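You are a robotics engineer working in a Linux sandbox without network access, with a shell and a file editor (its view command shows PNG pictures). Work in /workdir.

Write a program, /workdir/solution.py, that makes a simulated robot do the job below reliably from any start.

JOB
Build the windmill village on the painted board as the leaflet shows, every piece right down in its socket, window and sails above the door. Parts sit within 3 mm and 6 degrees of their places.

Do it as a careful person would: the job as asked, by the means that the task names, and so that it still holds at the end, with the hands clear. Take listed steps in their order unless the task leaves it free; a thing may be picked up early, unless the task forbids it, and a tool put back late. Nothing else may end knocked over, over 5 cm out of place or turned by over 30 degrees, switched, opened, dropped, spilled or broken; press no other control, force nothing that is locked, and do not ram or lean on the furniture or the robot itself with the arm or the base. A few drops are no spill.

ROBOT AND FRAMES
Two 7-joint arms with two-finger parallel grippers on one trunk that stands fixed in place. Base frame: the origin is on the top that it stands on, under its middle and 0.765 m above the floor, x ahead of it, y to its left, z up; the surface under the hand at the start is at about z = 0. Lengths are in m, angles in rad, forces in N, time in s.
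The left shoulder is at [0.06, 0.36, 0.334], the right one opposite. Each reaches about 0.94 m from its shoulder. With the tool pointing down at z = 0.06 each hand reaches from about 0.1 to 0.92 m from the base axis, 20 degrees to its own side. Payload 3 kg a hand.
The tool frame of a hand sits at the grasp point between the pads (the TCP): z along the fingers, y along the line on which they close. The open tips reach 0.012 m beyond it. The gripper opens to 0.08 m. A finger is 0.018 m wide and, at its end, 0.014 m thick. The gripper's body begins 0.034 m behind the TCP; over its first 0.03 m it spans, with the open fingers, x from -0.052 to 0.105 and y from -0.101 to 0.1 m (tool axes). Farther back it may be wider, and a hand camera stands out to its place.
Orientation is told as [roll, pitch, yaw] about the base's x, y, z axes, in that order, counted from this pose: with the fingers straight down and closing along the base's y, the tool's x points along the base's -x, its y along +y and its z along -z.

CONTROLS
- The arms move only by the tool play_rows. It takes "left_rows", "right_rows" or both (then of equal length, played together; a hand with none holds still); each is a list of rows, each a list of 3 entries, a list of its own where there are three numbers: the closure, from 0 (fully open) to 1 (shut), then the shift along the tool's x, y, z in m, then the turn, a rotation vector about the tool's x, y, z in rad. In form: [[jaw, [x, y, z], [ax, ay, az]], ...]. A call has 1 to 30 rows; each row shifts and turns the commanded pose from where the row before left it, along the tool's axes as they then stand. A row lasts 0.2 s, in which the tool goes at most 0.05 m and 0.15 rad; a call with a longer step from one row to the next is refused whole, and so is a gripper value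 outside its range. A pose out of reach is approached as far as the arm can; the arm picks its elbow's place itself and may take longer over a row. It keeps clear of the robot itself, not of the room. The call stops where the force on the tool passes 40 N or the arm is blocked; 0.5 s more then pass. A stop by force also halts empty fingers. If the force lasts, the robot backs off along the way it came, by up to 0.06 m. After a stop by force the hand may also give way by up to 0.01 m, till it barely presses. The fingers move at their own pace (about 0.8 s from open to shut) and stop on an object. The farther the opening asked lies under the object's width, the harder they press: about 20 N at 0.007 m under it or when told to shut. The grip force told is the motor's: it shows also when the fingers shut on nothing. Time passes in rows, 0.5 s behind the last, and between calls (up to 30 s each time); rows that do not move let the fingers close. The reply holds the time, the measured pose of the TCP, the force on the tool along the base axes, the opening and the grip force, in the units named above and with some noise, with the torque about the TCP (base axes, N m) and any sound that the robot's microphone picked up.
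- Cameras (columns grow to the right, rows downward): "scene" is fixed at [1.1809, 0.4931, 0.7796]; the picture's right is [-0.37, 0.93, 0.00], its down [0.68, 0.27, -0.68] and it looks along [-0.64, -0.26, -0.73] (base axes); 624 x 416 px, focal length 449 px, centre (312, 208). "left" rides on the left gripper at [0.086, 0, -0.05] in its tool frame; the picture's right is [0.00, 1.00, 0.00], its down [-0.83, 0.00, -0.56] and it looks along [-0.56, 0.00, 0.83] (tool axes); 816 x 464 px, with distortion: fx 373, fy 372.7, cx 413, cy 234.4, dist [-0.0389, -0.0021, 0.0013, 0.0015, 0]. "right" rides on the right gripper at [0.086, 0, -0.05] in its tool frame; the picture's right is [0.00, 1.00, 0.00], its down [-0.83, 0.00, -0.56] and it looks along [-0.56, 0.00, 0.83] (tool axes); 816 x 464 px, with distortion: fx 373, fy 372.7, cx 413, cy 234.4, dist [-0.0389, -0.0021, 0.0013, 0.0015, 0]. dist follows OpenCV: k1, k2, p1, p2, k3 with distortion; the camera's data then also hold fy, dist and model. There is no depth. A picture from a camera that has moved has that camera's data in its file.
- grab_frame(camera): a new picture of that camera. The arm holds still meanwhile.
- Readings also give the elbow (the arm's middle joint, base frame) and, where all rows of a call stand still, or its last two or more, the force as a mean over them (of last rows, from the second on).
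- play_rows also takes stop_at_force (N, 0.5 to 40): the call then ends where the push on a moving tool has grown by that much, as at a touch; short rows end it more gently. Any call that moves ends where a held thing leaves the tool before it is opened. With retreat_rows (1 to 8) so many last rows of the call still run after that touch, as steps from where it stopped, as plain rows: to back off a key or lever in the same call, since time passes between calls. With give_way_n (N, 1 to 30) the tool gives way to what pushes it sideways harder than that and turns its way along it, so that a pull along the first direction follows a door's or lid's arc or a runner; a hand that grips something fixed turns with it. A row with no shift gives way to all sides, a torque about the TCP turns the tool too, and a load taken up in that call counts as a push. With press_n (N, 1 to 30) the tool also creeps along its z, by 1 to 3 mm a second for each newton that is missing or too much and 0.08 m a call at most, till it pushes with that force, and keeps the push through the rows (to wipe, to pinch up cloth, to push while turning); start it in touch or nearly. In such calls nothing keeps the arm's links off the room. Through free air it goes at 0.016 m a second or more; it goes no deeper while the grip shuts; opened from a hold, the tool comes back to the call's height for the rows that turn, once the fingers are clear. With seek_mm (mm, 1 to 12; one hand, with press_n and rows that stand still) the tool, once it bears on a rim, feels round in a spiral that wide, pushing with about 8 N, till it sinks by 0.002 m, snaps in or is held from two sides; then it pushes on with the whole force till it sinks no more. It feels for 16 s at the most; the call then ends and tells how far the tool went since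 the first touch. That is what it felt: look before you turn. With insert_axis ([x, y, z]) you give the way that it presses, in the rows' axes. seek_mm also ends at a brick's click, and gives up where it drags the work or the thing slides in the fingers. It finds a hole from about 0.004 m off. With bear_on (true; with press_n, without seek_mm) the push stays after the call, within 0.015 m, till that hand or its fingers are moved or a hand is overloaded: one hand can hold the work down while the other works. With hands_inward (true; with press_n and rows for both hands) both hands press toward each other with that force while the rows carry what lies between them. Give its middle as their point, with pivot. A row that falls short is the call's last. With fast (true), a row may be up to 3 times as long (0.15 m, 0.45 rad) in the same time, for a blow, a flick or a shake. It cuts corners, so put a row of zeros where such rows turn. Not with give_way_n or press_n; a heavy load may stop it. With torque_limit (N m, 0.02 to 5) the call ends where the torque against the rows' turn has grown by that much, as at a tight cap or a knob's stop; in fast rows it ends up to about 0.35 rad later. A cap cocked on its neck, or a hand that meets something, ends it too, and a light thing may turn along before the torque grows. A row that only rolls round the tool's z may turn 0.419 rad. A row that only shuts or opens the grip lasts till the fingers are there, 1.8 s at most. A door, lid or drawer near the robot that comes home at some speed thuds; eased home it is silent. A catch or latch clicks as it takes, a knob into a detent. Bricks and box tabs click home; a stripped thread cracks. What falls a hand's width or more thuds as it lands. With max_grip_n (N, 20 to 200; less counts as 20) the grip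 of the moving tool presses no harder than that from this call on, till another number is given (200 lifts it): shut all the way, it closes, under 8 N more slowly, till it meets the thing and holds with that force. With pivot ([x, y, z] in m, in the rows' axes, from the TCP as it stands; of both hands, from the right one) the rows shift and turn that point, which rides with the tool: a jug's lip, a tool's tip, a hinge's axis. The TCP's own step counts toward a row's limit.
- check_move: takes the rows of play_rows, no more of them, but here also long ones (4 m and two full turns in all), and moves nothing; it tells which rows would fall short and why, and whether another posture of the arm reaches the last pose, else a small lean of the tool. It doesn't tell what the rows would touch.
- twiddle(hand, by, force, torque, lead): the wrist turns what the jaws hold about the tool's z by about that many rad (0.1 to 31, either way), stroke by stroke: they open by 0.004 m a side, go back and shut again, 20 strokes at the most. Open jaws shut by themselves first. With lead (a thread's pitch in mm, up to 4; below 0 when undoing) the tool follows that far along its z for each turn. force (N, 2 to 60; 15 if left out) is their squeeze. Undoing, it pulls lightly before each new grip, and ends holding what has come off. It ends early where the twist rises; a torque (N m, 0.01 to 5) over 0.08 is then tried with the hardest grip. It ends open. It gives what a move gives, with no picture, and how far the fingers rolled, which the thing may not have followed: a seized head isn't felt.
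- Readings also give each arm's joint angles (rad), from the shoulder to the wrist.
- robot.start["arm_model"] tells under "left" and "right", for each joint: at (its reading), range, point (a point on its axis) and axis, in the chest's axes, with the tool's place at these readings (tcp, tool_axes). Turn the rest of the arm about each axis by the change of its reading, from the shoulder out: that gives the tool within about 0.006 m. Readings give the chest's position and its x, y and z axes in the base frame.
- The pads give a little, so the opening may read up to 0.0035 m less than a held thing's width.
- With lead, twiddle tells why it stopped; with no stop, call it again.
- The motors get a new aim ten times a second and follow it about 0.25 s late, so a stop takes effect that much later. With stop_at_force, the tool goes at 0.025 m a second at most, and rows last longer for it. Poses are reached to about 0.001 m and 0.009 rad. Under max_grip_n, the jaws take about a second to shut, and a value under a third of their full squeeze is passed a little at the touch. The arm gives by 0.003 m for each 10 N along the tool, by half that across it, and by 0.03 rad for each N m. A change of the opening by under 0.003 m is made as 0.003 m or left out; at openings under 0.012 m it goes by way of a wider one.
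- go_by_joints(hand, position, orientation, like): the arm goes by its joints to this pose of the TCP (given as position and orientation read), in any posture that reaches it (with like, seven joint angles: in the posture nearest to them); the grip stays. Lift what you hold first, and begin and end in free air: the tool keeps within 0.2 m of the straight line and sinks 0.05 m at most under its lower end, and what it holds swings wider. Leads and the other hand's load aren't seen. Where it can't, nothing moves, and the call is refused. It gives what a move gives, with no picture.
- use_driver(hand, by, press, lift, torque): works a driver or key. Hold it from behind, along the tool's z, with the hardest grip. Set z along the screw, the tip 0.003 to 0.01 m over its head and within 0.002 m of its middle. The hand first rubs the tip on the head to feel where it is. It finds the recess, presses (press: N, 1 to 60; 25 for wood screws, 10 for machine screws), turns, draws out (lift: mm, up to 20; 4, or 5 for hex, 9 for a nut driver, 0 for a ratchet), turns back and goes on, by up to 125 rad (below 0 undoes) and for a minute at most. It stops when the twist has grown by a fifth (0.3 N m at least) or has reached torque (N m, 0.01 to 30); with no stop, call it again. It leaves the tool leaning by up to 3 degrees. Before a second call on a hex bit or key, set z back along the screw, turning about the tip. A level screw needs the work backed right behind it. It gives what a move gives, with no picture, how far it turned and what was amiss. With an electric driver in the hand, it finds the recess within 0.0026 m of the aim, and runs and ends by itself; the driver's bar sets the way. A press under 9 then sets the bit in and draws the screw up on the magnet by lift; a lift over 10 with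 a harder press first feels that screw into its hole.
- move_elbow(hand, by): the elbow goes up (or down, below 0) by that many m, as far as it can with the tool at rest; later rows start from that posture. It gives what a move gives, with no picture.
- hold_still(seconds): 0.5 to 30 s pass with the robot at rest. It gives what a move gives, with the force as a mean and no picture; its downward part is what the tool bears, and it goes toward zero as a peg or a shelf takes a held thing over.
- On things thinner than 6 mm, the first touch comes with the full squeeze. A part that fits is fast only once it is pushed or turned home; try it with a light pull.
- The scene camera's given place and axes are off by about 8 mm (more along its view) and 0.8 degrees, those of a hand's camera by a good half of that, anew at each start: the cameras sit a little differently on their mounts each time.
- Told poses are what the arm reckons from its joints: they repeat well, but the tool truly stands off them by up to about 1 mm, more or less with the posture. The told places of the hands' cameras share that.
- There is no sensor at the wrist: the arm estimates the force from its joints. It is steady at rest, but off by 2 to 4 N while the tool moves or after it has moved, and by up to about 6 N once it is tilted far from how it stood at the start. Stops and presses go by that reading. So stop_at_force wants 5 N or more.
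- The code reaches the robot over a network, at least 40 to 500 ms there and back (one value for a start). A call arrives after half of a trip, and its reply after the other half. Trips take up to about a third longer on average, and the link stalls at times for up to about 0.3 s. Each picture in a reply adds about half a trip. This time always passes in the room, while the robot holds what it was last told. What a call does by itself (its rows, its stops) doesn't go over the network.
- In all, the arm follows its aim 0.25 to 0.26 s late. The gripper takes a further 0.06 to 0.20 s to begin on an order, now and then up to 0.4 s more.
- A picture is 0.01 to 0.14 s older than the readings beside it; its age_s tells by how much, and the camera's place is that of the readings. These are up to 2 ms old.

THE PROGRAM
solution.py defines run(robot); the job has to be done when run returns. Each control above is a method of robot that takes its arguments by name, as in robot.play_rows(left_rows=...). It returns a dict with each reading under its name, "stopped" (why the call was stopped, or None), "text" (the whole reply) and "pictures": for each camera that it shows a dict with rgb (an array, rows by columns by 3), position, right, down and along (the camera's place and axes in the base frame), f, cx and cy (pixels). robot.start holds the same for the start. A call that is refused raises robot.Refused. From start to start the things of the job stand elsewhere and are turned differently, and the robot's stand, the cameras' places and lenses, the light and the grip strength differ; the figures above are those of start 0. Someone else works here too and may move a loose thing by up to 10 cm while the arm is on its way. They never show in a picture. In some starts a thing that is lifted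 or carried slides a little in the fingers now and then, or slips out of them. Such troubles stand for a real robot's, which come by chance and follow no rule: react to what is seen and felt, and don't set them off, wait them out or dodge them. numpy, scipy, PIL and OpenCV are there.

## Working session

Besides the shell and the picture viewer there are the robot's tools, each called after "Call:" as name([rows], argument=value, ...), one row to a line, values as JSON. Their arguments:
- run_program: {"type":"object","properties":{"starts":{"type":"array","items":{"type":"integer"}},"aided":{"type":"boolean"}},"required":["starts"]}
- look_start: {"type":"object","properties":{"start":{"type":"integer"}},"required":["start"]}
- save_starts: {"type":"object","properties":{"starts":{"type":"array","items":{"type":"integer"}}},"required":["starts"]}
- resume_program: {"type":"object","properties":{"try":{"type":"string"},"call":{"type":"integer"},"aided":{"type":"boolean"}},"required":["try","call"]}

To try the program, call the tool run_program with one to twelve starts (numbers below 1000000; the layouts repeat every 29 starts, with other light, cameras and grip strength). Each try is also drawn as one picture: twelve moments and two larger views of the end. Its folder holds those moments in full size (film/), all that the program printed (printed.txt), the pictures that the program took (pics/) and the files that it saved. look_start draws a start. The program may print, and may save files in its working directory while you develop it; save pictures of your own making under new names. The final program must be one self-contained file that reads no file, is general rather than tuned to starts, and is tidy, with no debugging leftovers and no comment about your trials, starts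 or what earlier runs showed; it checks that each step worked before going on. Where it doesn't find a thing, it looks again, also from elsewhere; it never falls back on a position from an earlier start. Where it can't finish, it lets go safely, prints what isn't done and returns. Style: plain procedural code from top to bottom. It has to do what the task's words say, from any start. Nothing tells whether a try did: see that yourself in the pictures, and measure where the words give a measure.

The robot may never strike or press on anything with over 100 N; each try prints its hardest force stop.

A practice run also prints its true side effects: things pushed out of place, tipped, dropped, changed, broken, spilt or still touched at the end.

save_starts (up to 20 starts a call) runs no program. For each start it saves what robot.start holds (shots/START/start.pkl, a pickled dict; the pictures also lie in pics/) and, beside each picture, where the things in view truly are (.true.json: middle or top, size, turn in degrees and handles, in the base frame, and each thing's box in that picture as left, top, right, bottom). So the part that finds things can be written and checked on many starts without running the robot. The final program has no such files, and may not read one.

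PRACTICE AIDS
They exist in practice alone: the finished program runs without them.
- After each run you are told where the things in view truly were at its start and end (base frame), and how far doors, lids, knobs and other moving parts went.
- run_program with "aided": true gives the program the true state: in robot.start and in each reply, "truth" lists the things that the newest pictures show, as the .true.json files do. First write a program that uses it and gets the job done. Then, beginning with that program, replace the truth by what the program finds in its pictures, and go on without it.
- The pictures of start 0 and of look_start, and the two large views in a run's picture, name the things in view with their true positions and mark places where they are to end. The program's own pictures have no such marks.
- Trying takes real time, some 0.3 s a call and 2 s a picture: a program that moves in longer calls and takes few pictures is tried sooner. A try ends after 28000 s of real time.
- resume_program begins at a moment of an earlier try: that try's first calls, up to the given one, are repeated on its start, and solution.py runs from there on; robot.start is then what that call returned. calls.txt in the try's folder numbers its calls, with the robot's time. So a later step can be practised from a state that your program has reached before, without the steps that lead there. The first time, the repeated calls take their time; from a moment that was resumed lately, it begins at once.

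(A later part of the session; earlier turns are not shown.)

```bash
cd /workdir && ls && wc -l src/*.py && du -sh .
```

```text
build.sh
dev
pics
runs
shots
solution.py
src
start0
tab.py
v
    85 src/a_geom.py
    79 src/b_kin.py
   175 src/c_models.py
   111 src/c_pieces.py
   229 src/d_fit.py
   180 src/e_room.py
   181 src/f_move.py
   173 src/g_board.py
   129 src/h_stereo.py
   235 src/i_find.py
   256 src/j_plan.py
   451 src/k_work.py
  2284 total
880M	.
```

```bash
cd /workdir && cat src/j_plan.py
```

```text
# ---------------------------------------------------------------- choosing a grip

PLAY = 13 * MM
LEAST_PLAY = 5 * MM


def openings(tools, widths, play=PLAY):
    """How far to open the jaws round a piece: wider where they close on a slope."""
    return np.minimum(OPEN, widths + play + 0.07 * abs(tools[..., 2, 1]))


def roomy_opening(room, tool, width):
    """The opening with as much play as the things beside the fingers allow."""
    choices = openings(tool, width, np.linspace(PLAY, LEAST_PLAY, 8))
    clear = above(room["fine"], 1, carry(tool, both_fingers(FINGER_FINE, choices))).min(1) > 0
    return choices[clear.argmax() if clear.any() else -1]


def lowest_over(heights, layer, tools, points):
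    """For each tool pose, the least height of its points over a layer of a height map."""
    parts = [above(heights, layer, carry(tools[k:k + 200], points if points.ndim == 2 else points[k:k + 200])).min(1)
             for k in range(0, len(tools), 200)]
    return np.concatenate([np.zeros(0)] + parts)


def clears_piece(shape, up, chosen):
    """Those of the chosen grasps that the open hand can take and leave along a direction in the piece."""
    lying = turned_up(up)
    heights = relief(carry(lying, np.vstack([shape["points"], shape["corners"]])), MM, (1, 4), floor=-1)
    chosen = chosen[shape["grasps"][chosen, :3, 2] @ up < -0.2]
    for points in (HAND_COARSE, HAND_FINE):
        chosen = chosen[lowest_over(heights, 1, lying @ shape["grasps"][chosen], points) > 2.5 * MM]
    fingers = both_fingers(FINGER_FINE, openings(lying @ shape["grasps"][chosen], shape["widths"][chosen]) - 4 * MM)
    return chosen[lowest_over(heights, 0, lying @ shape["grasps"][chosen], fingers) > 0.7 * MM]


def crowding(job, hand, room, tools, widths):
    """A cost for how near the hand comes to other things at these poses; infinite where it would touch."""
    costs = np.zeros(len(tools))
    narrow, wide = openings(tools, widths, LEAST_PLAY), openings(tools, widths)
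    tests = [(FINGER_COARSE, narrow, 0, 1.2, np.inf), (HAND_COARSE, None, 2, 5, np.inf), (FINGER_FINE, widths, 0, 1, np.inf),
             (FINGER_FINE, narrow, 0, 1.2, np.inf), (HAND_FINE, None, 2, 5, np.inf), (FINGER_FINE, narrow, 1, 1.2, 10),
             (FINGER_FINE, wide, 1, 1.2, 1), (FINGER_COARSE, wide, 2, 3, 0.7), (HAND_COARSE, None, 3, 12, 1)]
    for points, jaws, layer, margin, cost in tests:
        free = np.flatnonzero(np.isfinite(costs))
        if jaws is not None:
            points = both_fingers(points, jaws[free])
        costs[free[lowest_over(room["fine"], layer, tools[free], points) < margin * MM]] += cost
    free = np.flatnonzero(np.isfinite(costs))
    gaps = gap_to_robot(job, hand, carry(tools[free], HAND_COARSE[::6])).min(1, initial=1)
    costs[free] += np.where(gaps > 0.015, np.clip(2 - gaps / 0.025, 0, 2), np.inf)
    return costs


def awkwardness(hand, tools):
    """The strain of the easiest posture for each tool pose; infinite out of reach."""
    costs = np.full(len(tools), np.inf)
    index, joints = postures(hand, tools, 60)
    np.minimum.at(costs, index, strain(joints))
    return costs


def stance_costs(job, hand, room, tools, widths):
    costs = crowding(job, hand, room, tools, widths) + 2 * np.arccos(np.clip(-tools[:, 2, 2], -1, 1)) ** 2
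    for failed in job["failed"]:
        unlike = (abs(tools - failed)[:, :3] / (0.3, 0.3, 0.3, 0.02)).max((1, 2))
        costs += 3 * (unlike < 1) + 8 * (unlike < 0.3)
    free = np.isfinite(costs)
    costs[free] += awkwardness(hand, tools[free])
    return costs


def hover_posture(job, hand, tool, way, room, carried):
    """A posture in free air from which the tool gets to its pose against that way, or None."""
    there = best_posture(job, hand, tool[None], [0], room, gap=0.012)
    backed = np.array([shift(way * min(d, 0.05) + Z * max(0, d - 0.05)) @ tool for d in np.arange(0.03, 0.26, 0.01)])
    if there is None or above(room["fine"], 1, carry(backed[:3], HAND_COARSE)).min() < 3 * MM:
        return None
    hover = backed[in_free_air(shift(-5 * MM * Z) @ backed, room, carried)][:1]
    found = best_posture(job, hand, hover, [0], room, there[1], gap=0.012)
    if found is None or abs(found[1] - there[1]).max() > 0.9:
        return None
    if reach_to(nearer_hand(tool[:3, 3]), tool[:3, 3]) < 0.3:
        if any("no clear posture" in verdict_on(job, hand, target) for target in (tool, hover[0])):
            return None
    return found[1]


def middle_of(job, name):
    return carry(job["poses"][name], job["kit"][name]["middle"])


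def seat_of(job, name):
    """Where a piece belongs: over what it stands on as that is, and turned as the board is."""
    shape = job["kit"][name]
    if shape["on"] is None:
        return job["board"] @ shape["seat"]
    seat = job["poses"][shape["on"]] @ shape["seat"]
    return pose(job["board"][:3, :3], seat[:3, 3]) if shape["mark"] else seat


def way_out(job, name):
    """The direction in which a piece lifts off: along its axis where it may stand in a hole, and away from a pedestal."""
    T, seat, middle = job["poses"][name], seat_of(job, name), middle_of(job, name)
    if norm(T[:3, 3] - seat[:3, 3]) < 0.015 and T[:3, 2] @ seat[:3, 2] > 0.95:
        return seat[:3, 2]
    outward = (middle - SHOULDER[nearer_hand(middle)]) * (1, 1, 0)
    if norm(outward) < 0.155:
        return unit(Z + 0.7 * unit(outward))
    return T[:3, 2] if np.cos(12 * DEG) < T[2, 2] < np.cos(3 * DEG) else Z


def pick_costs(job, hand, name):
    """The cost of each grasp on a piece as it lies."""
    shape, T = job["kit"][name], job["poses"][name]
    costs = np.full(len(shape["grasps"]), np.inf)
    chosen = clears_piece(shape, way_out(job, name) @ T[:3, :3], np.arange(len(costs)))
    costs[chosen] = stance_costs(job, hand, surroundings(job, name), T @ shape["grasps"][chosen], shape["widths"][chosen])
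    return costs + shape["costs"]


def pick_posture(job, hand, name, grasp, room):
    shape = job["kit"][name]
    tool = job["poses"][name] @ shape["grasps"][grasp]
    return hover_posture(job, hand, tool, way_out(job, name), room, hand_points(openings(tool, shape["widths"][grasp])))


def spins_of(shape):
    return np.array([turn(Z * 2 * np.pi * k / shape["alike"]) for k in range(shape["alike"])])


def plan_seating(job, hand, name, socket, at_pick):
    """A grasp that serves both where the piece lies and in a socket, with the piece's spin there; or None."""
    shape, seat = job["kit"][name], seat_of(job, socket)
    room, whole = surroundings(job, name), surroundings(job)
    chosen = clears_piece(shape, Z, np.flatnonzero(np.isfinite(at_pick) & (shape["costs"] < ASKEW)))
    spins = spins_of(shape)
    spin, grasp = (grid.ravel() for grid in np.meshgrid(np.arange(len(spins)), chosen))
    spun = spins[spin] @ shape["grasps"][grasp]
    _, first, same = np.unique((spun + 1e-7).round(4).reshape(-1, 16) + 0, axis=0, return_index=True, return_inverse=True)
    at_seat = stance_costs(job, hand, room, seat @ spun[first], shape["widths"][grasp[first]])
    if shape["mark"]:
        at_seat += 1.5 * (1 + spun[first, 1, 0])
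    costs = at_pick[grasp] + at_seat[same]
    for _ in range(80):
        if not np.isfinite(costs).any():
            break
        k = costs.argmin()
        load = hand_points(shape["widths"][grasp[k]], shape, inv(shape["grasps"][grasp[k]]))
        joints = pick_posture(job, hand, name, grasp[k], whole)
        if joints is None:
            at_pick[grasp[k]] = costs[grasp == grasp[k]] = np.inf
        elif hover_posture(job, hand, seat @ spun[k], seat[:3, 2], room, load) is None:
            costs[same == same[k]] = np.inf
        else:
            return {"grasp": grasp[k], "joints": joints, "socket": socket, "spin": spins[spin[k]]}
    return None


def free_spots(job, hand, room, radius):
    """Places on the bare table with that much room round them, the handiest first."""
    spots = carry(job["board"], box(np.arange(-0.5, 0.5, 0.02), np.arange(-0.4, 0.3, 0.02), (0,))) * (1, 1, 0)
    tops = room["fine"]["layers"][0].max(2)
    space, elbow_room = (cKDTree(room["fine"]["corner"] + np.argwhere(tops > height) * room["fine"]["cell"])
                         .query(spots[:, :2], [12])[0][:, 0] for height in (6 * MM, 0.06))
    seen = np.vstack([job["clutter"], carry(job["board"], BOARD_POINTS)])[:, :2]
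    ways = lathe([(1, 0)], 24)[:, :2]
    inside = (np.percentile(seen @ ways.T, 99.5, axis=0) - spots[:, :2] @ ways.T).min(1)
    costs = (norm(spots - job["board"][:3, 3], axis=1) - 3 * np.minimum(space, 0.11) - 2 * np.minimum(inside, 0.12)
             - 3 * np.minimum(elbow_room, 0.18))
    for side in (hand, nearer_hand(job["board"][:3, 3])):
        costs += 2 * np.maximum(0, abs(norm(spots[:, :2] - SHOULDER[side][:2], axis=1) - 0.5) - 0.13)
    kept = []
    for k in np.argsort(costs):
        if space[k] > radius and inside[k] > 0.06 and all(norm(spots[k] - other) > 0.065 for other in kept):
            kept.append(spots[k])
    return kept[:8]


def ways_to_lay(shape, grasps, at_pick):
    """Poses on the table that the hand can give a piece: (grasps, poses, costs), cheap where it ends upright."""
    leans = np.array([pose(FINGERS_DOWN) @ turn(Y * a * DEG) for a in np.arange(-75, 76, 7.5)])
    lean, grasp = (grid.ravel() for grid in np.meshgrid(np.arange(len(leans)), np.flatnonzero(np.isfinite(at_pick))))
    laid = leans[lean] @ inv(grasps[grasp])
    lowest = (laid[:, 2, :3] @ shape["hull"].T).min(1) + laid[:, 2, 3]
    laid[:, :3, 3] -= np.c_[carry(laid, shape["middle"][None])[:, 0, :2], lowest]
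    under_hand = np.minimum(carry(leans, HAND_FINE)[..., 2].min(1) - 8 * MM,
                            carry(leans, FINGER_FINE)[..., 2].min(1) - 3 * MM)
    up = UPS.query(laid[:, 2, :3])[1]
    rest = shape["rest"][up]
    tipping = np.arccos(np.clip((laid[:, 2, :3] * UPS.data[rest]).sum(1), -1, 1))
    costs = (at_pick[grasp] + 2 * np.arccos(-leans[lean, 2, 2]) ** 2 + 12 * np.arccos(UPS.data[rest, 2])
             + 5 * tipping + 150 * (shape["heights"][up] - shape["heights"][rest]))
    return grasp, laid, np.where(under_hand[lean] < lowest, np.inf, costs)


def resting_plans(job, hand, name, grasps, widths, at_pick):
    """Yields ways to lay the piece on a free spot with one of these grasps, the most nearly upright first."""
    shape, joints = job["kit"][name], None
    room, whole = surroundings(job, name), surroundings(job)
    spots = free_spots(job, hand, room, shape["radius"] + 5 * MM)
    if not spots or not np.isfinite(at_pick).any():
        return
    grasp, laid, costs = ways_to_lay(shape, grasps, at_pick)
    places = np.array([shift(spot) @ turn(Z * a * DEG) for spot in spots for a in range(0, 360, 30)])
    for _ in range(150):
        k = costs.argmin()
        if np.isinf(costs[k]):
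            break
        costs[k] = np.inf
        if not job["held"]:
            if not len(clears_piece(dict(shape, grasps=grasps), laid[k, 2, :3], grasp[k:k + 1])):
                continue
            joints = pick_posture(job, hand, name, grasp[k], whole)
            if joints is None:
                costs[grasp == grasp[k]] = np.inf
                continue
        poses, held = places @ laid[k], grasps[grasp[k]]
        there = stance_costs(job, hand, room, poses @ held, np.full(len(poses), widths[grasp[k]]))
        there += np.arange(len(poses)) // 12 * 0.2 + job["chance"].random(len(poses))
        load = hand_points(widths[grasp[k]], shape, inv(held))
        for n in np.argsort(there)[:20]:
            if np.isfinite(there[n]) and hover_posture(job, hand, poses[n] @ held, Z, room, load) is not None:
                yield {"grasp": grasp[k], "joints": joints, "socket": None, "pose": poses[n]}


def plan_to_socket(job, hand, name, at_pick):
    """A plan that takes a piece to its seat, or a lying tree to a free hole where it can be gripped anew; or None."""
    spare = [tree for tree in TREES if name in TREES and tree != name and tree not in job["seated"]]
    for socket in [name] + spare * int(job["poses"][name][2, 2] < 0.9):
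        plan = plan_seating(job, hand, name, socket, at_pick)
        if plan:
            return plan
    return None


def leads_on(job, name, T):
    """Whether a piece that is laid down at this pose could be taken to a socket from there."""
    hand = nearer_hand(job["board"][:3, 3])
    later = dict(job, poses={**job["poses"], name: settled(job["kit"][name], T)})
    return plan_to_socket(later, hand, name, pick_costs(later, hand, name)) is not None


def plan_move(job, hand, name):
    """The next move for a piece: into a socket, else to where it can be gripped anew; or None."""
    shape, at_pick = job["kit"][name], pick_costs(job, hand, name)
    plan = None if name in job["unmarked"] else plan_to_socket(job, hand, name, at_pick)
    if plan:
        return plan
    for resting in itertools.islice(resting_plans(job, hand, name, shape["grips"], shape["widths"], at_pick), 40):
        if leads_on(job, name, resting["pose"]):
            return resting
        plan = plan or resting
    return plan
```

```bash
cd /workdir && cat src/k_work.py
```

```text
# ---------------------------------------------------------------- looking closely

GLIMPSED, SEEN, SURE = 0.52, 0.62, 0.74  # scores of a fit


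def neighbours(job, name, point):
    """The board and the other pieces that may hide something near a point."""
    return [(BOARD_BULK, job["board"])] + [(job["kit"][other], T) for other, T in job["poses"].items()
                                           if other != name and norm(T[:3, 3] - point) < 0.2]


def move_board(job, board):
    """Takes a new pose of the board, and with it of all that stands on it."""
    for name, T in job["poses"].items():
        if (abs(carry(inv(job["board"]), T[:3, 3])[:2]) < BOARD_HALF * MM).all():
            job["poses"][name] = board @ inv(job["board"]) @ T
    job["board"] = board


def follow_board(job, view):
    seen = board_seen(job, view)
    if seen is not None:
        move_board(job, seen)
    return seen is not None


def tied_to_board(job, view):
    """The view with its pose taken from the board's paint, where that shows."""
    seen = board_seen(job, view)
    if seen is None:
        return view
    change = job["board"] @ inv(seen)
    return dict(view, pose=change @ view["pose"], tool=change @ view["tool"],
                fingers=[(shape, change @ T) for shape, T in view["fingers"]])


def find_board(job, hand):
    """Looks at the whole board from above, in case that it has been moved."""
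    for distance in (0.28, 0.38):
        cameras = camera_poses(job["board"][:3, 3], bearings((60, 75, 90)), (distance,))
        if bring_camera(job, hand, cameras, 8 * (1 + cameras[:, 2, 2]), surroundings(job)):
            view = snap(job, hand)
            if follow_board(job, view):
                return True
            seen = board_seen(dict(job, board=spot_board(view, job["board"][:3, 3], 0.3)[0]), view, 30)
            if seen is not None:
                move_board(job, seen)
                return follow_board(job, view)
    return False


def view_from_new_side(job, hand, name, views):
    """One more close view of a piece, from a side that these views leave out; or None."""
    shape, T = job["kit"][name], job["poses"][name]
    middle = carry(T, shape["middle"])
    near = 0.11 + 1.2 * shape["radius"]
    ways = np.array(bearings((35, 50, 65), 30))
    costs = 1.5 * abs(ways[:, 2] + 0.7)
    for view in views:
        costs += 4 * np.maximum(0, ways @ unit(middle - view["pose"][:3, 3]) - (0.0 if name in job["unmarked"] else 0.45))
    if shape["mark"] and not views:
        costs -= ways @ T[:3, 1]
    for other in neighbours(job, name, middle):
        costs += [4 * hidden_by(*other, middle - near * way, carry(T, shape["points"][:30])).mean() for way in ways]
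    cameras = camera_poses(middle, ways, (near, near + 0.05, near + 0.12), range(0, 360, 45))
    costs = np.repeat(costs, len(cameras) // len(ways)) + 12 * norm(cameras[:, :3, 3] - middle, axis=1)
    if not bring_camera(job, hand, cameras, 3 * costs, surroundings(job)):
        return None
    view = snap(job, hand)
    return tied_to_board(job, view) if (abs(carry(inv(job["board"]), middle)[:2]) < BOARD_HALF * MM).all() else view


def level_ground(job, name):
    """Takes the grain out of the heights round a piece, as its lowest point tells what it rests on."""
    shape, T, clutter = job["kit"][name], job["poses"][name], job["clutter"]
    ground = max(0, carry(T, shape["hull"])[:, 2].min())
    near = norm(clutter[:, :2] - carry(T, shape["middle"])[:2], axis=1) < shape["radius"] + 0.04
    clutter[near & (abs(clutter[:, 2] - ground - 1.25 * MM) < 1.25 * MM), 2] = ground


def measure(job, name, views):
    """A piece's pose in these views, allowing that it has leaned over or spun on its peg: (pose, score)."""
    shape, was = job["kit"][name], job["poses"][name]
    others = neighbours(job, name, was[:3, 3])
    spins = name == "sail cross"
    guesses = [was @ turn(way) for way in lathe([(9 * DEG, 0)], 8) if shape["tippy"]]
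    guesses += [was @ turn(Z * a * DEG) for a in range(-40, 41, 10) if spins]
    prior = belief(was, was @ shift(shape["middle"]), 3, (6, 6, 25 if spins else 6))
    T = best_fit(shape, views, prior, others, job["chance"], 8 * len(views) - 8, guesses)[0]
    if shape["mark"] and name not in job["seated"]:
        T, clarity = face_mark(shape, T, views, others)
        (job["unmarked"].discard if clarity > 0.2 else job["unmarked"].add)(name)
    prior = belief(T, T, 1.5, (2, 2, 5)) if shape["mark"] else loose_belief(shape, T, 2, 3)
    moved = best_fit(shape, views, prior, others, job["chance"], 4)
    if name not in job["seated"]:
        return moved
    still = best_fit(shape, views, loose_belief(shape, was, 0.5, 0.7), others, job["chance"], 2)
    return moved if moved[1] > still[1] + 0.03 else still


def rooted(job, name, T):
    """A tree's pose with its peg in the socket, if it stands there: the crown's place tells the lean best."""
    crown = job["kit"][name]["points"].mean(0)
    seat = seat_of(job, name)
    top = carry(inv(seat) @ T, crown)
    if norm(top[:2]) > 0.2 * crown[2] or abs(top[2] - crown[2]) > 3 * MM or T[2, 2] < 0.95:
        return T
    return shift(carry(T, crown)) @ inv(turned_up(seat[:3, :3] @ unit(top))) @ turned_up(T[:3, 2]) @ pose(T[:3, :3]) @ shift(-crown)


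def look_closely(job, hand, name):
    """Measures a piece's pose from two sides, or from more while in doubt; False if it is not there."""
    views, score = [], 0
    for _ in range(5):
        view = view_from_new_side(job, hand, name, views)
        if view is None:
            break
        views.append(view)
        if len(views) < 2:
            continue
        T, score = measure(job, name, views)
        if score > SEEN:
            job["poses"][name] = rooted(job, name, T) if name in TREES else T
            level_ground(job, name)
        if (score > SURE or len(views) > 2) and (score < SEEN or name not in job["unmarked"]):
            break
    return score > SEEN


def seat_error(job, name):
    """How far a piece is from its seat: (sideways, along the socket, angle)."""
    shape = job["kit"][name]
    off = inv(seat_of(job, name)) @ job["poses"][name]
    angle = min(norm(turn_of(off @ spin)) for spin in spins_of(shape))
    return norm(off[:2, 3]), off[2, 3], np.arccos(min(1, off[2, 2])) if shape["alike"] == ROUND else angle


def sits_well(job, name):
    """Whether a piece is in its place, with more to spare when it has just been set. The sails droop on their axle."""
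    aside, proud, angle = seat_error(job, name)
    limit = 5 if name in job["seated"] or name == "sail cross" else 3.5
    return aside < 2.5 * MM and abs(proud) < 2 * MM and angle < limit * DEG


# ---------------------------------------------------------------- picking up and setting down

TOUCH = 7
OVERSHOOT = 6 * MM
TRIES = 12


def see_held(job, view, askew=False):
    """Measures how the piece sits in the fingers, as it may have slid, or turned while they closed askew."""
    held = job["held"]
    shape, T = job["kit"][held["name"]], view["tool"] @ held["pose"]
    sliding = belief(T, view["tool"], (4, 0.7, 4), (3, 8, 4))
    followed = follow_skin(shape, *held["first seen"], view, sliding) if shape["ragged"] else None
    if followed is not None:
        held["pose"] = inv(view["tool"]) @ followed
        return True
    others = neighbours(job, held["name"], T[:3, 3])
    still = best_fit(shape, [view], belief(T, view["tool"], 0.5, 1.5), others, job["chance"], 1)
    slid = best_fit(shape, [view], sliding, others, job["chance"], 12)
    if askew or slid[1] < SEEN:
        swinging = belief(T, view["tool"], (7, 1, 7), 15 if askew else (5, 22, 8))
        swung = best_fit(shape, [view], swinging, others, job["chance"], 40)
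        slid = swung if swung[1] > slid[1] + 0.06 else slid
    T, score = slid if slid[1] > still[1] + 0.04 else still
    held["pose"] = inv(view["tool"]) @ T
    return score > GLIMPSED


def back_off(job, hand, way):
    glide(job, hand, shift(0.035 * way) @ job["aim"][hand], 0.008)


def approach(job, hand, name):
    """Plans a piece's next move and brings the open hand over its grip. Gives the plan, or None."""
    shape, room = job["kit"][name], surroundings(job)
    for _ in range(6):
        plan = plan_move(job, hand, name)
        if plan is None:
            break
        tool = job["poses"][name] @ shape["grasps"][plan["grasp"]]
        set_jaws(job, hand, roomy_opening(surroundings(job, name), tool, shape["widths"][plan["grasp"]]))
        if travel(job, hand, plan["joints"], room) and "fall short" not in verdict_on(job, hand, tool):
            return plan
        job["failed"].append(tool)
    return None


def pick(job, hand, name, grasp):
    """Takes a piece up, after a last look that it still lies there."""
    shape, way, wide = job["kit"][name], way_out(job, name), job["opening"][hand]
    hold, width = shape["grasps"][grasp], shape["widths"][grasp]
    others = neighbours(job, name, job["poses"][name][:3, 3])
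    T, score = best_fit(shape, [snap(job, hand)], loose_belief(shape, job["poses"][name], 0.7, 0.3), others, job["chance"], 3)
    if score < GLIMPSED:
        return False
    glide(job, hand, shift(way * (way @ (job["aim"][hand] - T @ hold)[:3, 3])) @ T @ hold)
    if glide(job, hand, T @ hold, 0.005, stop_at_force=TOUCH + 2) and settle(job, hand, T @ hold):
        view = snap(job, hand)
        T = fit_edges(shape, T, [view], loose_belief(shape, T, 0.5, 0.2), others, (5, 3))[0]
        gripped = set_jaws(job, hand, 0)
        askew = shape["costs"][grasp] >= ASKEW
        if max(1.5 * MM, width - (20 if askew else 6) * MM) < gripped < width + 6 * MM:
            turned = T @ hold @ inv(shape["grips"][grasp])
            job["held"] = {"hand": hand, "name": name, "pose": inv(tool_pose(job, hand)) @ turned, "width": gripped,
                           "first seen": (T, view)}
            del job["poses"][name]
            see_held(job, snap(job, hand), askew)
            back_off(job, hand, way)
            return True
        set_jaws(job, hand, max(wide, gripped + PLAY))
    job["failed"].append(T @ hold)
    back_off(job, hand, way)
    return False


def let_go(job, way):
    held = job["held"]
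    tool = tool_pose(job, held["hand"])
    wide = roomy_opening(surroundings(job), tool, held["width"] + MM)
    job["poses"][held["name"]] = tool @ held["pose"]
    if not holding(job):
        lose(job, held["name"], tool @ held["pose"])
    job["held"] = None
    set_jaws(job, held["hand"], wide)
    back_off(job, held["hand"], way)


def carry_over(job, goal, way):
    """Brings the held piece to free air over a goal."""
    hand, room = job["held"]["hand"], surroundings(job)
    joints = hover_posture(job, hand, goal @ inv(job["held"]["pose"]), way, room, carried_points(job, hand))
    return joints is not None and travel(job, hand, joints, room) and holding(job)


def lay_down(job, goal):
    """Lowers the held piece onto the table till it touches."""
    held = job["held"]
    hand, name = held["hand"], held["name"]
    if not carry_over(job, goal, Z):
        return False
    tool = goal @ inv(held["pose"])
    see_held(job, snap(job, hand))
    tool = shift(-Z * carry(tool @ held["pose"], job["kit"][name]["hull"])[:, 2].min()) @ tool
    if glide(job, hand, shift(Z * 4 * MM) @ tool, 0.005, stop_at_force=TOUCH + 2):
        glide(job, hand, shift(-Z * MM) @ tool, 0.001, stop_at_force=TOUCH)
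    let_go(job, Z)
    if name in job["poses"]:
        job["poses"][name] = settled(job["kit"][name], job["poses"][name])
    return True


def put_down_here(job):
    """Lowers the held piece till it rests on whatever is under it."""
    hand = job["held"]["hand"]
    if holding(job):
        glide(job, hand, shift(-Z * job["aim"][hand][2, 3]) @ job["aim"][hand], 0.003, stop_at_force=TOUCH)
    let_go(job, Z)


def line_up(job, plan, offset):
    """Steers the held piece by sight to an offset from its seat."""
    held = job["held"]
    hand = held["hand"]
    for _ in range(4):
        target = seat_of(job, plan["socket"]) @ shift(offset) @ plan["spin"] @ inv(held["pose"])
        change = inv(tool_pose(job, hand) @ held["pose"]) @ target @ held["pose"]
        if norm(change[:3, 3]) < 0.5 * MM and norm(turn_of(change)) < 0.8 * DEG:
            break
        if norm(change[:3, 3]) > 5 * MM and not glide(job, hand, target, 0.005, stop_at_force=TOUCH + 2):
            return False
        settle(job, hand, target)
        view = snap(job, hand)
        follow_board(job, view)
        if not holding(job) or not see_held(job, view):
            return False
    return True


def way_left(job, seat):
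    """How far the held piece still has to go along its socket."""
    return (tool_pose(job, job["held"]["hand"]) @ job["held"]["pose"] - seat)[:3, 3] @ seat[:3, 2]


def advance(job, seat, left):
    hand = job["held"]["hand"]
    glide(job, hand, shift(seat[:3, 2] * (left - way_left(job, seat))) @ job["aim"][hand], 0.0012, stop_at_force=TOUCH)
    return snap(job, hand)


def lower_in(job, seat):
    """Lowers the held piece till it touches; False if that is on the socket's rim."""
    see_held(job, advance(job, seat, -OVERSHOOT))
    return way_left(job, seat) < job["kit"][job["held"]["name"]]["depth"] - 3.5 * MM


def slide_in(job, seat):
    """Slides the sails' axle in. The mill would tip before any force is felt, so its roof is watched instead."""
    held = job["held"]
    shape = job["kit"][held["name"]]

    def roof_at(left, prior):
        view = tied_to_board(job, advance(job, seat, left))
        sails = (shape, view["tool"] @ held["pose"])
        return best_fit(job["kit"][shape["on"]], [view], prior, [sails], job["chance"], 6)[0]

    roof = job["poses"][shape["on"]]
    yielding = belief(roof, seat, (0.3, 0.3, 2.5), 0.3)
    for left in np.array([0.85, 0.65, 0.4, 0.2]) * shape["depth"]:
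        if departure(yielding, roof_at(left, yielding))[2] < -2 * MM:
            job["poses"][shape["on"]] = roof_at(shape["depth"] + 2 * MM, belief(roof, roof, (0.7, 0.7, 0.1), (0.1, 0.1, 3)))
            return False
    advance(job, seat, 0)
    return True


def bring_to_socket(job, plan):
    """Brings the held piece over its socket; False if it has slid so that the hand would not fit there."""
    held = job["held"]
    hand = held["hand"]
    for _ in range(3):
        seat = seat_of(job, plan["socket"]) @ plan["spin"]
        expected = seat @ inv(held["pose"])
        if not carry_over(job, seat, seat[:3, 2]):
            return False
        view = snap(job, hand)
        if not see_held(job, view) or not (follow_board(job, view) or find_board(job, hand)):
            return False
        tool = seat_of(job, plan["socket"]) @ plan["spin"] @ inv(held["pose"])
        if norm((tool - expected)[:3, 3]) < 6 * MM and norm((view["tool"] - tool_pose(job, hand))[:3, 3]) < 2 * MM:
            points = np.vstack([HAND_FINE, both_fingers(FINGER_FINE, np.float64(held["width"] + LEAST_PLAY))])
            return above(surroundings(job)["fine"], 0, carry(tool, points)).min() > -2 * MM
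    return False


def insert(job, plan):
    """Sets the held piece into its socket, trying a little to each side if it lands on the rim.

    A top-heavy piece is let go just clear of the socket's walls and floor, as it tips when it is under strain."""
    hand, shape = job["held"]["hand"], job["kit"][job["held"]["name"]]
    if not bring_to_socket(job, plan):
        return False
    way = seat_of(job, plan["socket"])[:3, 2]
    for aside in np.vstack([np.zeros((2, 3)), lathe([(1.5 * MM, 0)], 4), lathe([(2.8 * MM, 0)], 6)]):
        if not line_up(job, plan, aside + Z * (shape["depth"] + 4 * MM)):
            break
        seat = seat_of(job, plan["socket"])
        if (lower_in if way[2] > 0.9 else slide_in)(job, seat):
            if shape["tippy"] and way[2] > 0.9:
                line_up(job, plan, aside + Z * (way_left(job, seat) + 1.6 * MM))
            let_go(job, way)
            return True
        glide(job, hand, shift(way * 6 * MM) @ job["aim"][hand], 0.003)
    back_off(job, hand, way)
    return False


def move_piece(job, hand, name, plan):
    """Carries out a plan. A piece that can't be set down as planned is laid aside; one that slips out is sought."""
    came_from = job["poses"][name]
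    job["moves"] += 1
    if not pick(job, hand, name, plan["grasp"]):
        return
    if insert(job, plan) if plan["socket"] else lay_down(job, plan["pose"]):
        return
    held = job["held"]
    if holding(job):
        aside = next(resting_plans(job, hand, name, inv(held["pose"])[None], [held["width"]], np.zeros(1)), None)
        if (aside and lay_down(job, aside["pose"])) or lay_down(job, came_from):
            return
    put_down_here(job)


def set_piece(job, name):
    """Looks, moves and looks again till a piece is seen to sit in its place."""
    for tries_left in range(TRIES, -1, -1):
        if name not in job["poses"] and not search(job, name):
            return False
        place = middle_of(job, name)
        hands = sorted(HANDS, key=lambda hand: reach_to(hand, job["board"][:3, 3]) + 5 * max(0.75, reach_to(hand, place)))
        for hand in hands:
            if not make_ready(job, hand):
                continue
            if not look_closely(job, hand, name) and hand == hands[0]:
                job["refuted"][name].append(job["poses"][name])
                lose(job, name, job["poses"][name])
                break
            if sits_well(job, name):
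                return True
            if not tries_left or any(job["kit"][other]["on"] == name for other in job["seated"]):
                return False
            if tries_left == TRIES and norm(middle_of(job, name) - place) > 8 * MM:
                lose(job, name, job["poses"][name])
                break
            plan = approach(job, hand, name)
            if plan:
                move_piece(job, hand, name, plan)
                break
        else:
            survey_round(job, place)
    return False


# ---------------------------------------------------------------- the job

def begin(robot):
    job = {"robot": robot, "reading": robot.start, "chance": np.random.default_rng(0), "kit": build_kit(),
           "working": None, "held": None, "opening": dict.fromkeys(HANDS, OPEN), "mount": {}, "gain": {},
           "poses": {}, "lost": {}, "seated": [], "moves": 0, "bumps": [], "failed": [], "unmarked": set(),
           "clutter": np.zeros((0, 3)), "tall": np.zeros((0, 3)), "hanging": np.zeros((0, 3))}
    job["refuted"] = {name: [] for name in job["kit"]}
    job["aim"] = {hand: tool_pose(job, hand) for hand in HANDS}
    job["camera"] = {hand: inv(job["aim"][hand]) @ view_of(robot.start["pictures"][hand])["pose"] for hand in HANDS}
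    job["board"] = spot_board(view_of(robot.start["pictures"]["scene"]), (0.55, 0), 0.55)[0]
    for hand in HANDS:
        glide(job, hand, shift(Z * (0.38 - job["aim"][hand][2, 3])) @ job["aim"][hand])
    glide(job, "right", pose(FINGERS_DOWN, SHOULDER["right"] + (0.26, 0.15, 0.1)))
    look_around(job, "left")
    return job


def build(job):
    """Sets the pieces in order, then checks them all till a round needs no move. Gives those that are not done."""
    for name in job["kit"]:
        if name not in job["seated"]:
            if not set_piece(job, name):
                break
            job["seated"].append(name)
    for _ in range(3):
        moves = job["moves"]
        undone = [name for name in job["kit"] if name not in job["seated"] or not set_piece(job, name)]
        if job["moves"] == moves:
            break
    return undone


def run(robot):
    job = begin(robot)
    try:
        undone = build(job)
    except robot.Refused as refusal:
        print("The robot refused a call:", refusal)
        undone = [name for name in job["kit"] if name not in job["seated"]]
        if job["held"]:
            put_down_here(job)
    for hand in HANDS:
        park(job, hand)
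    print("Not done: " + ", ".join(undone) if undone else "The village is built.")
```

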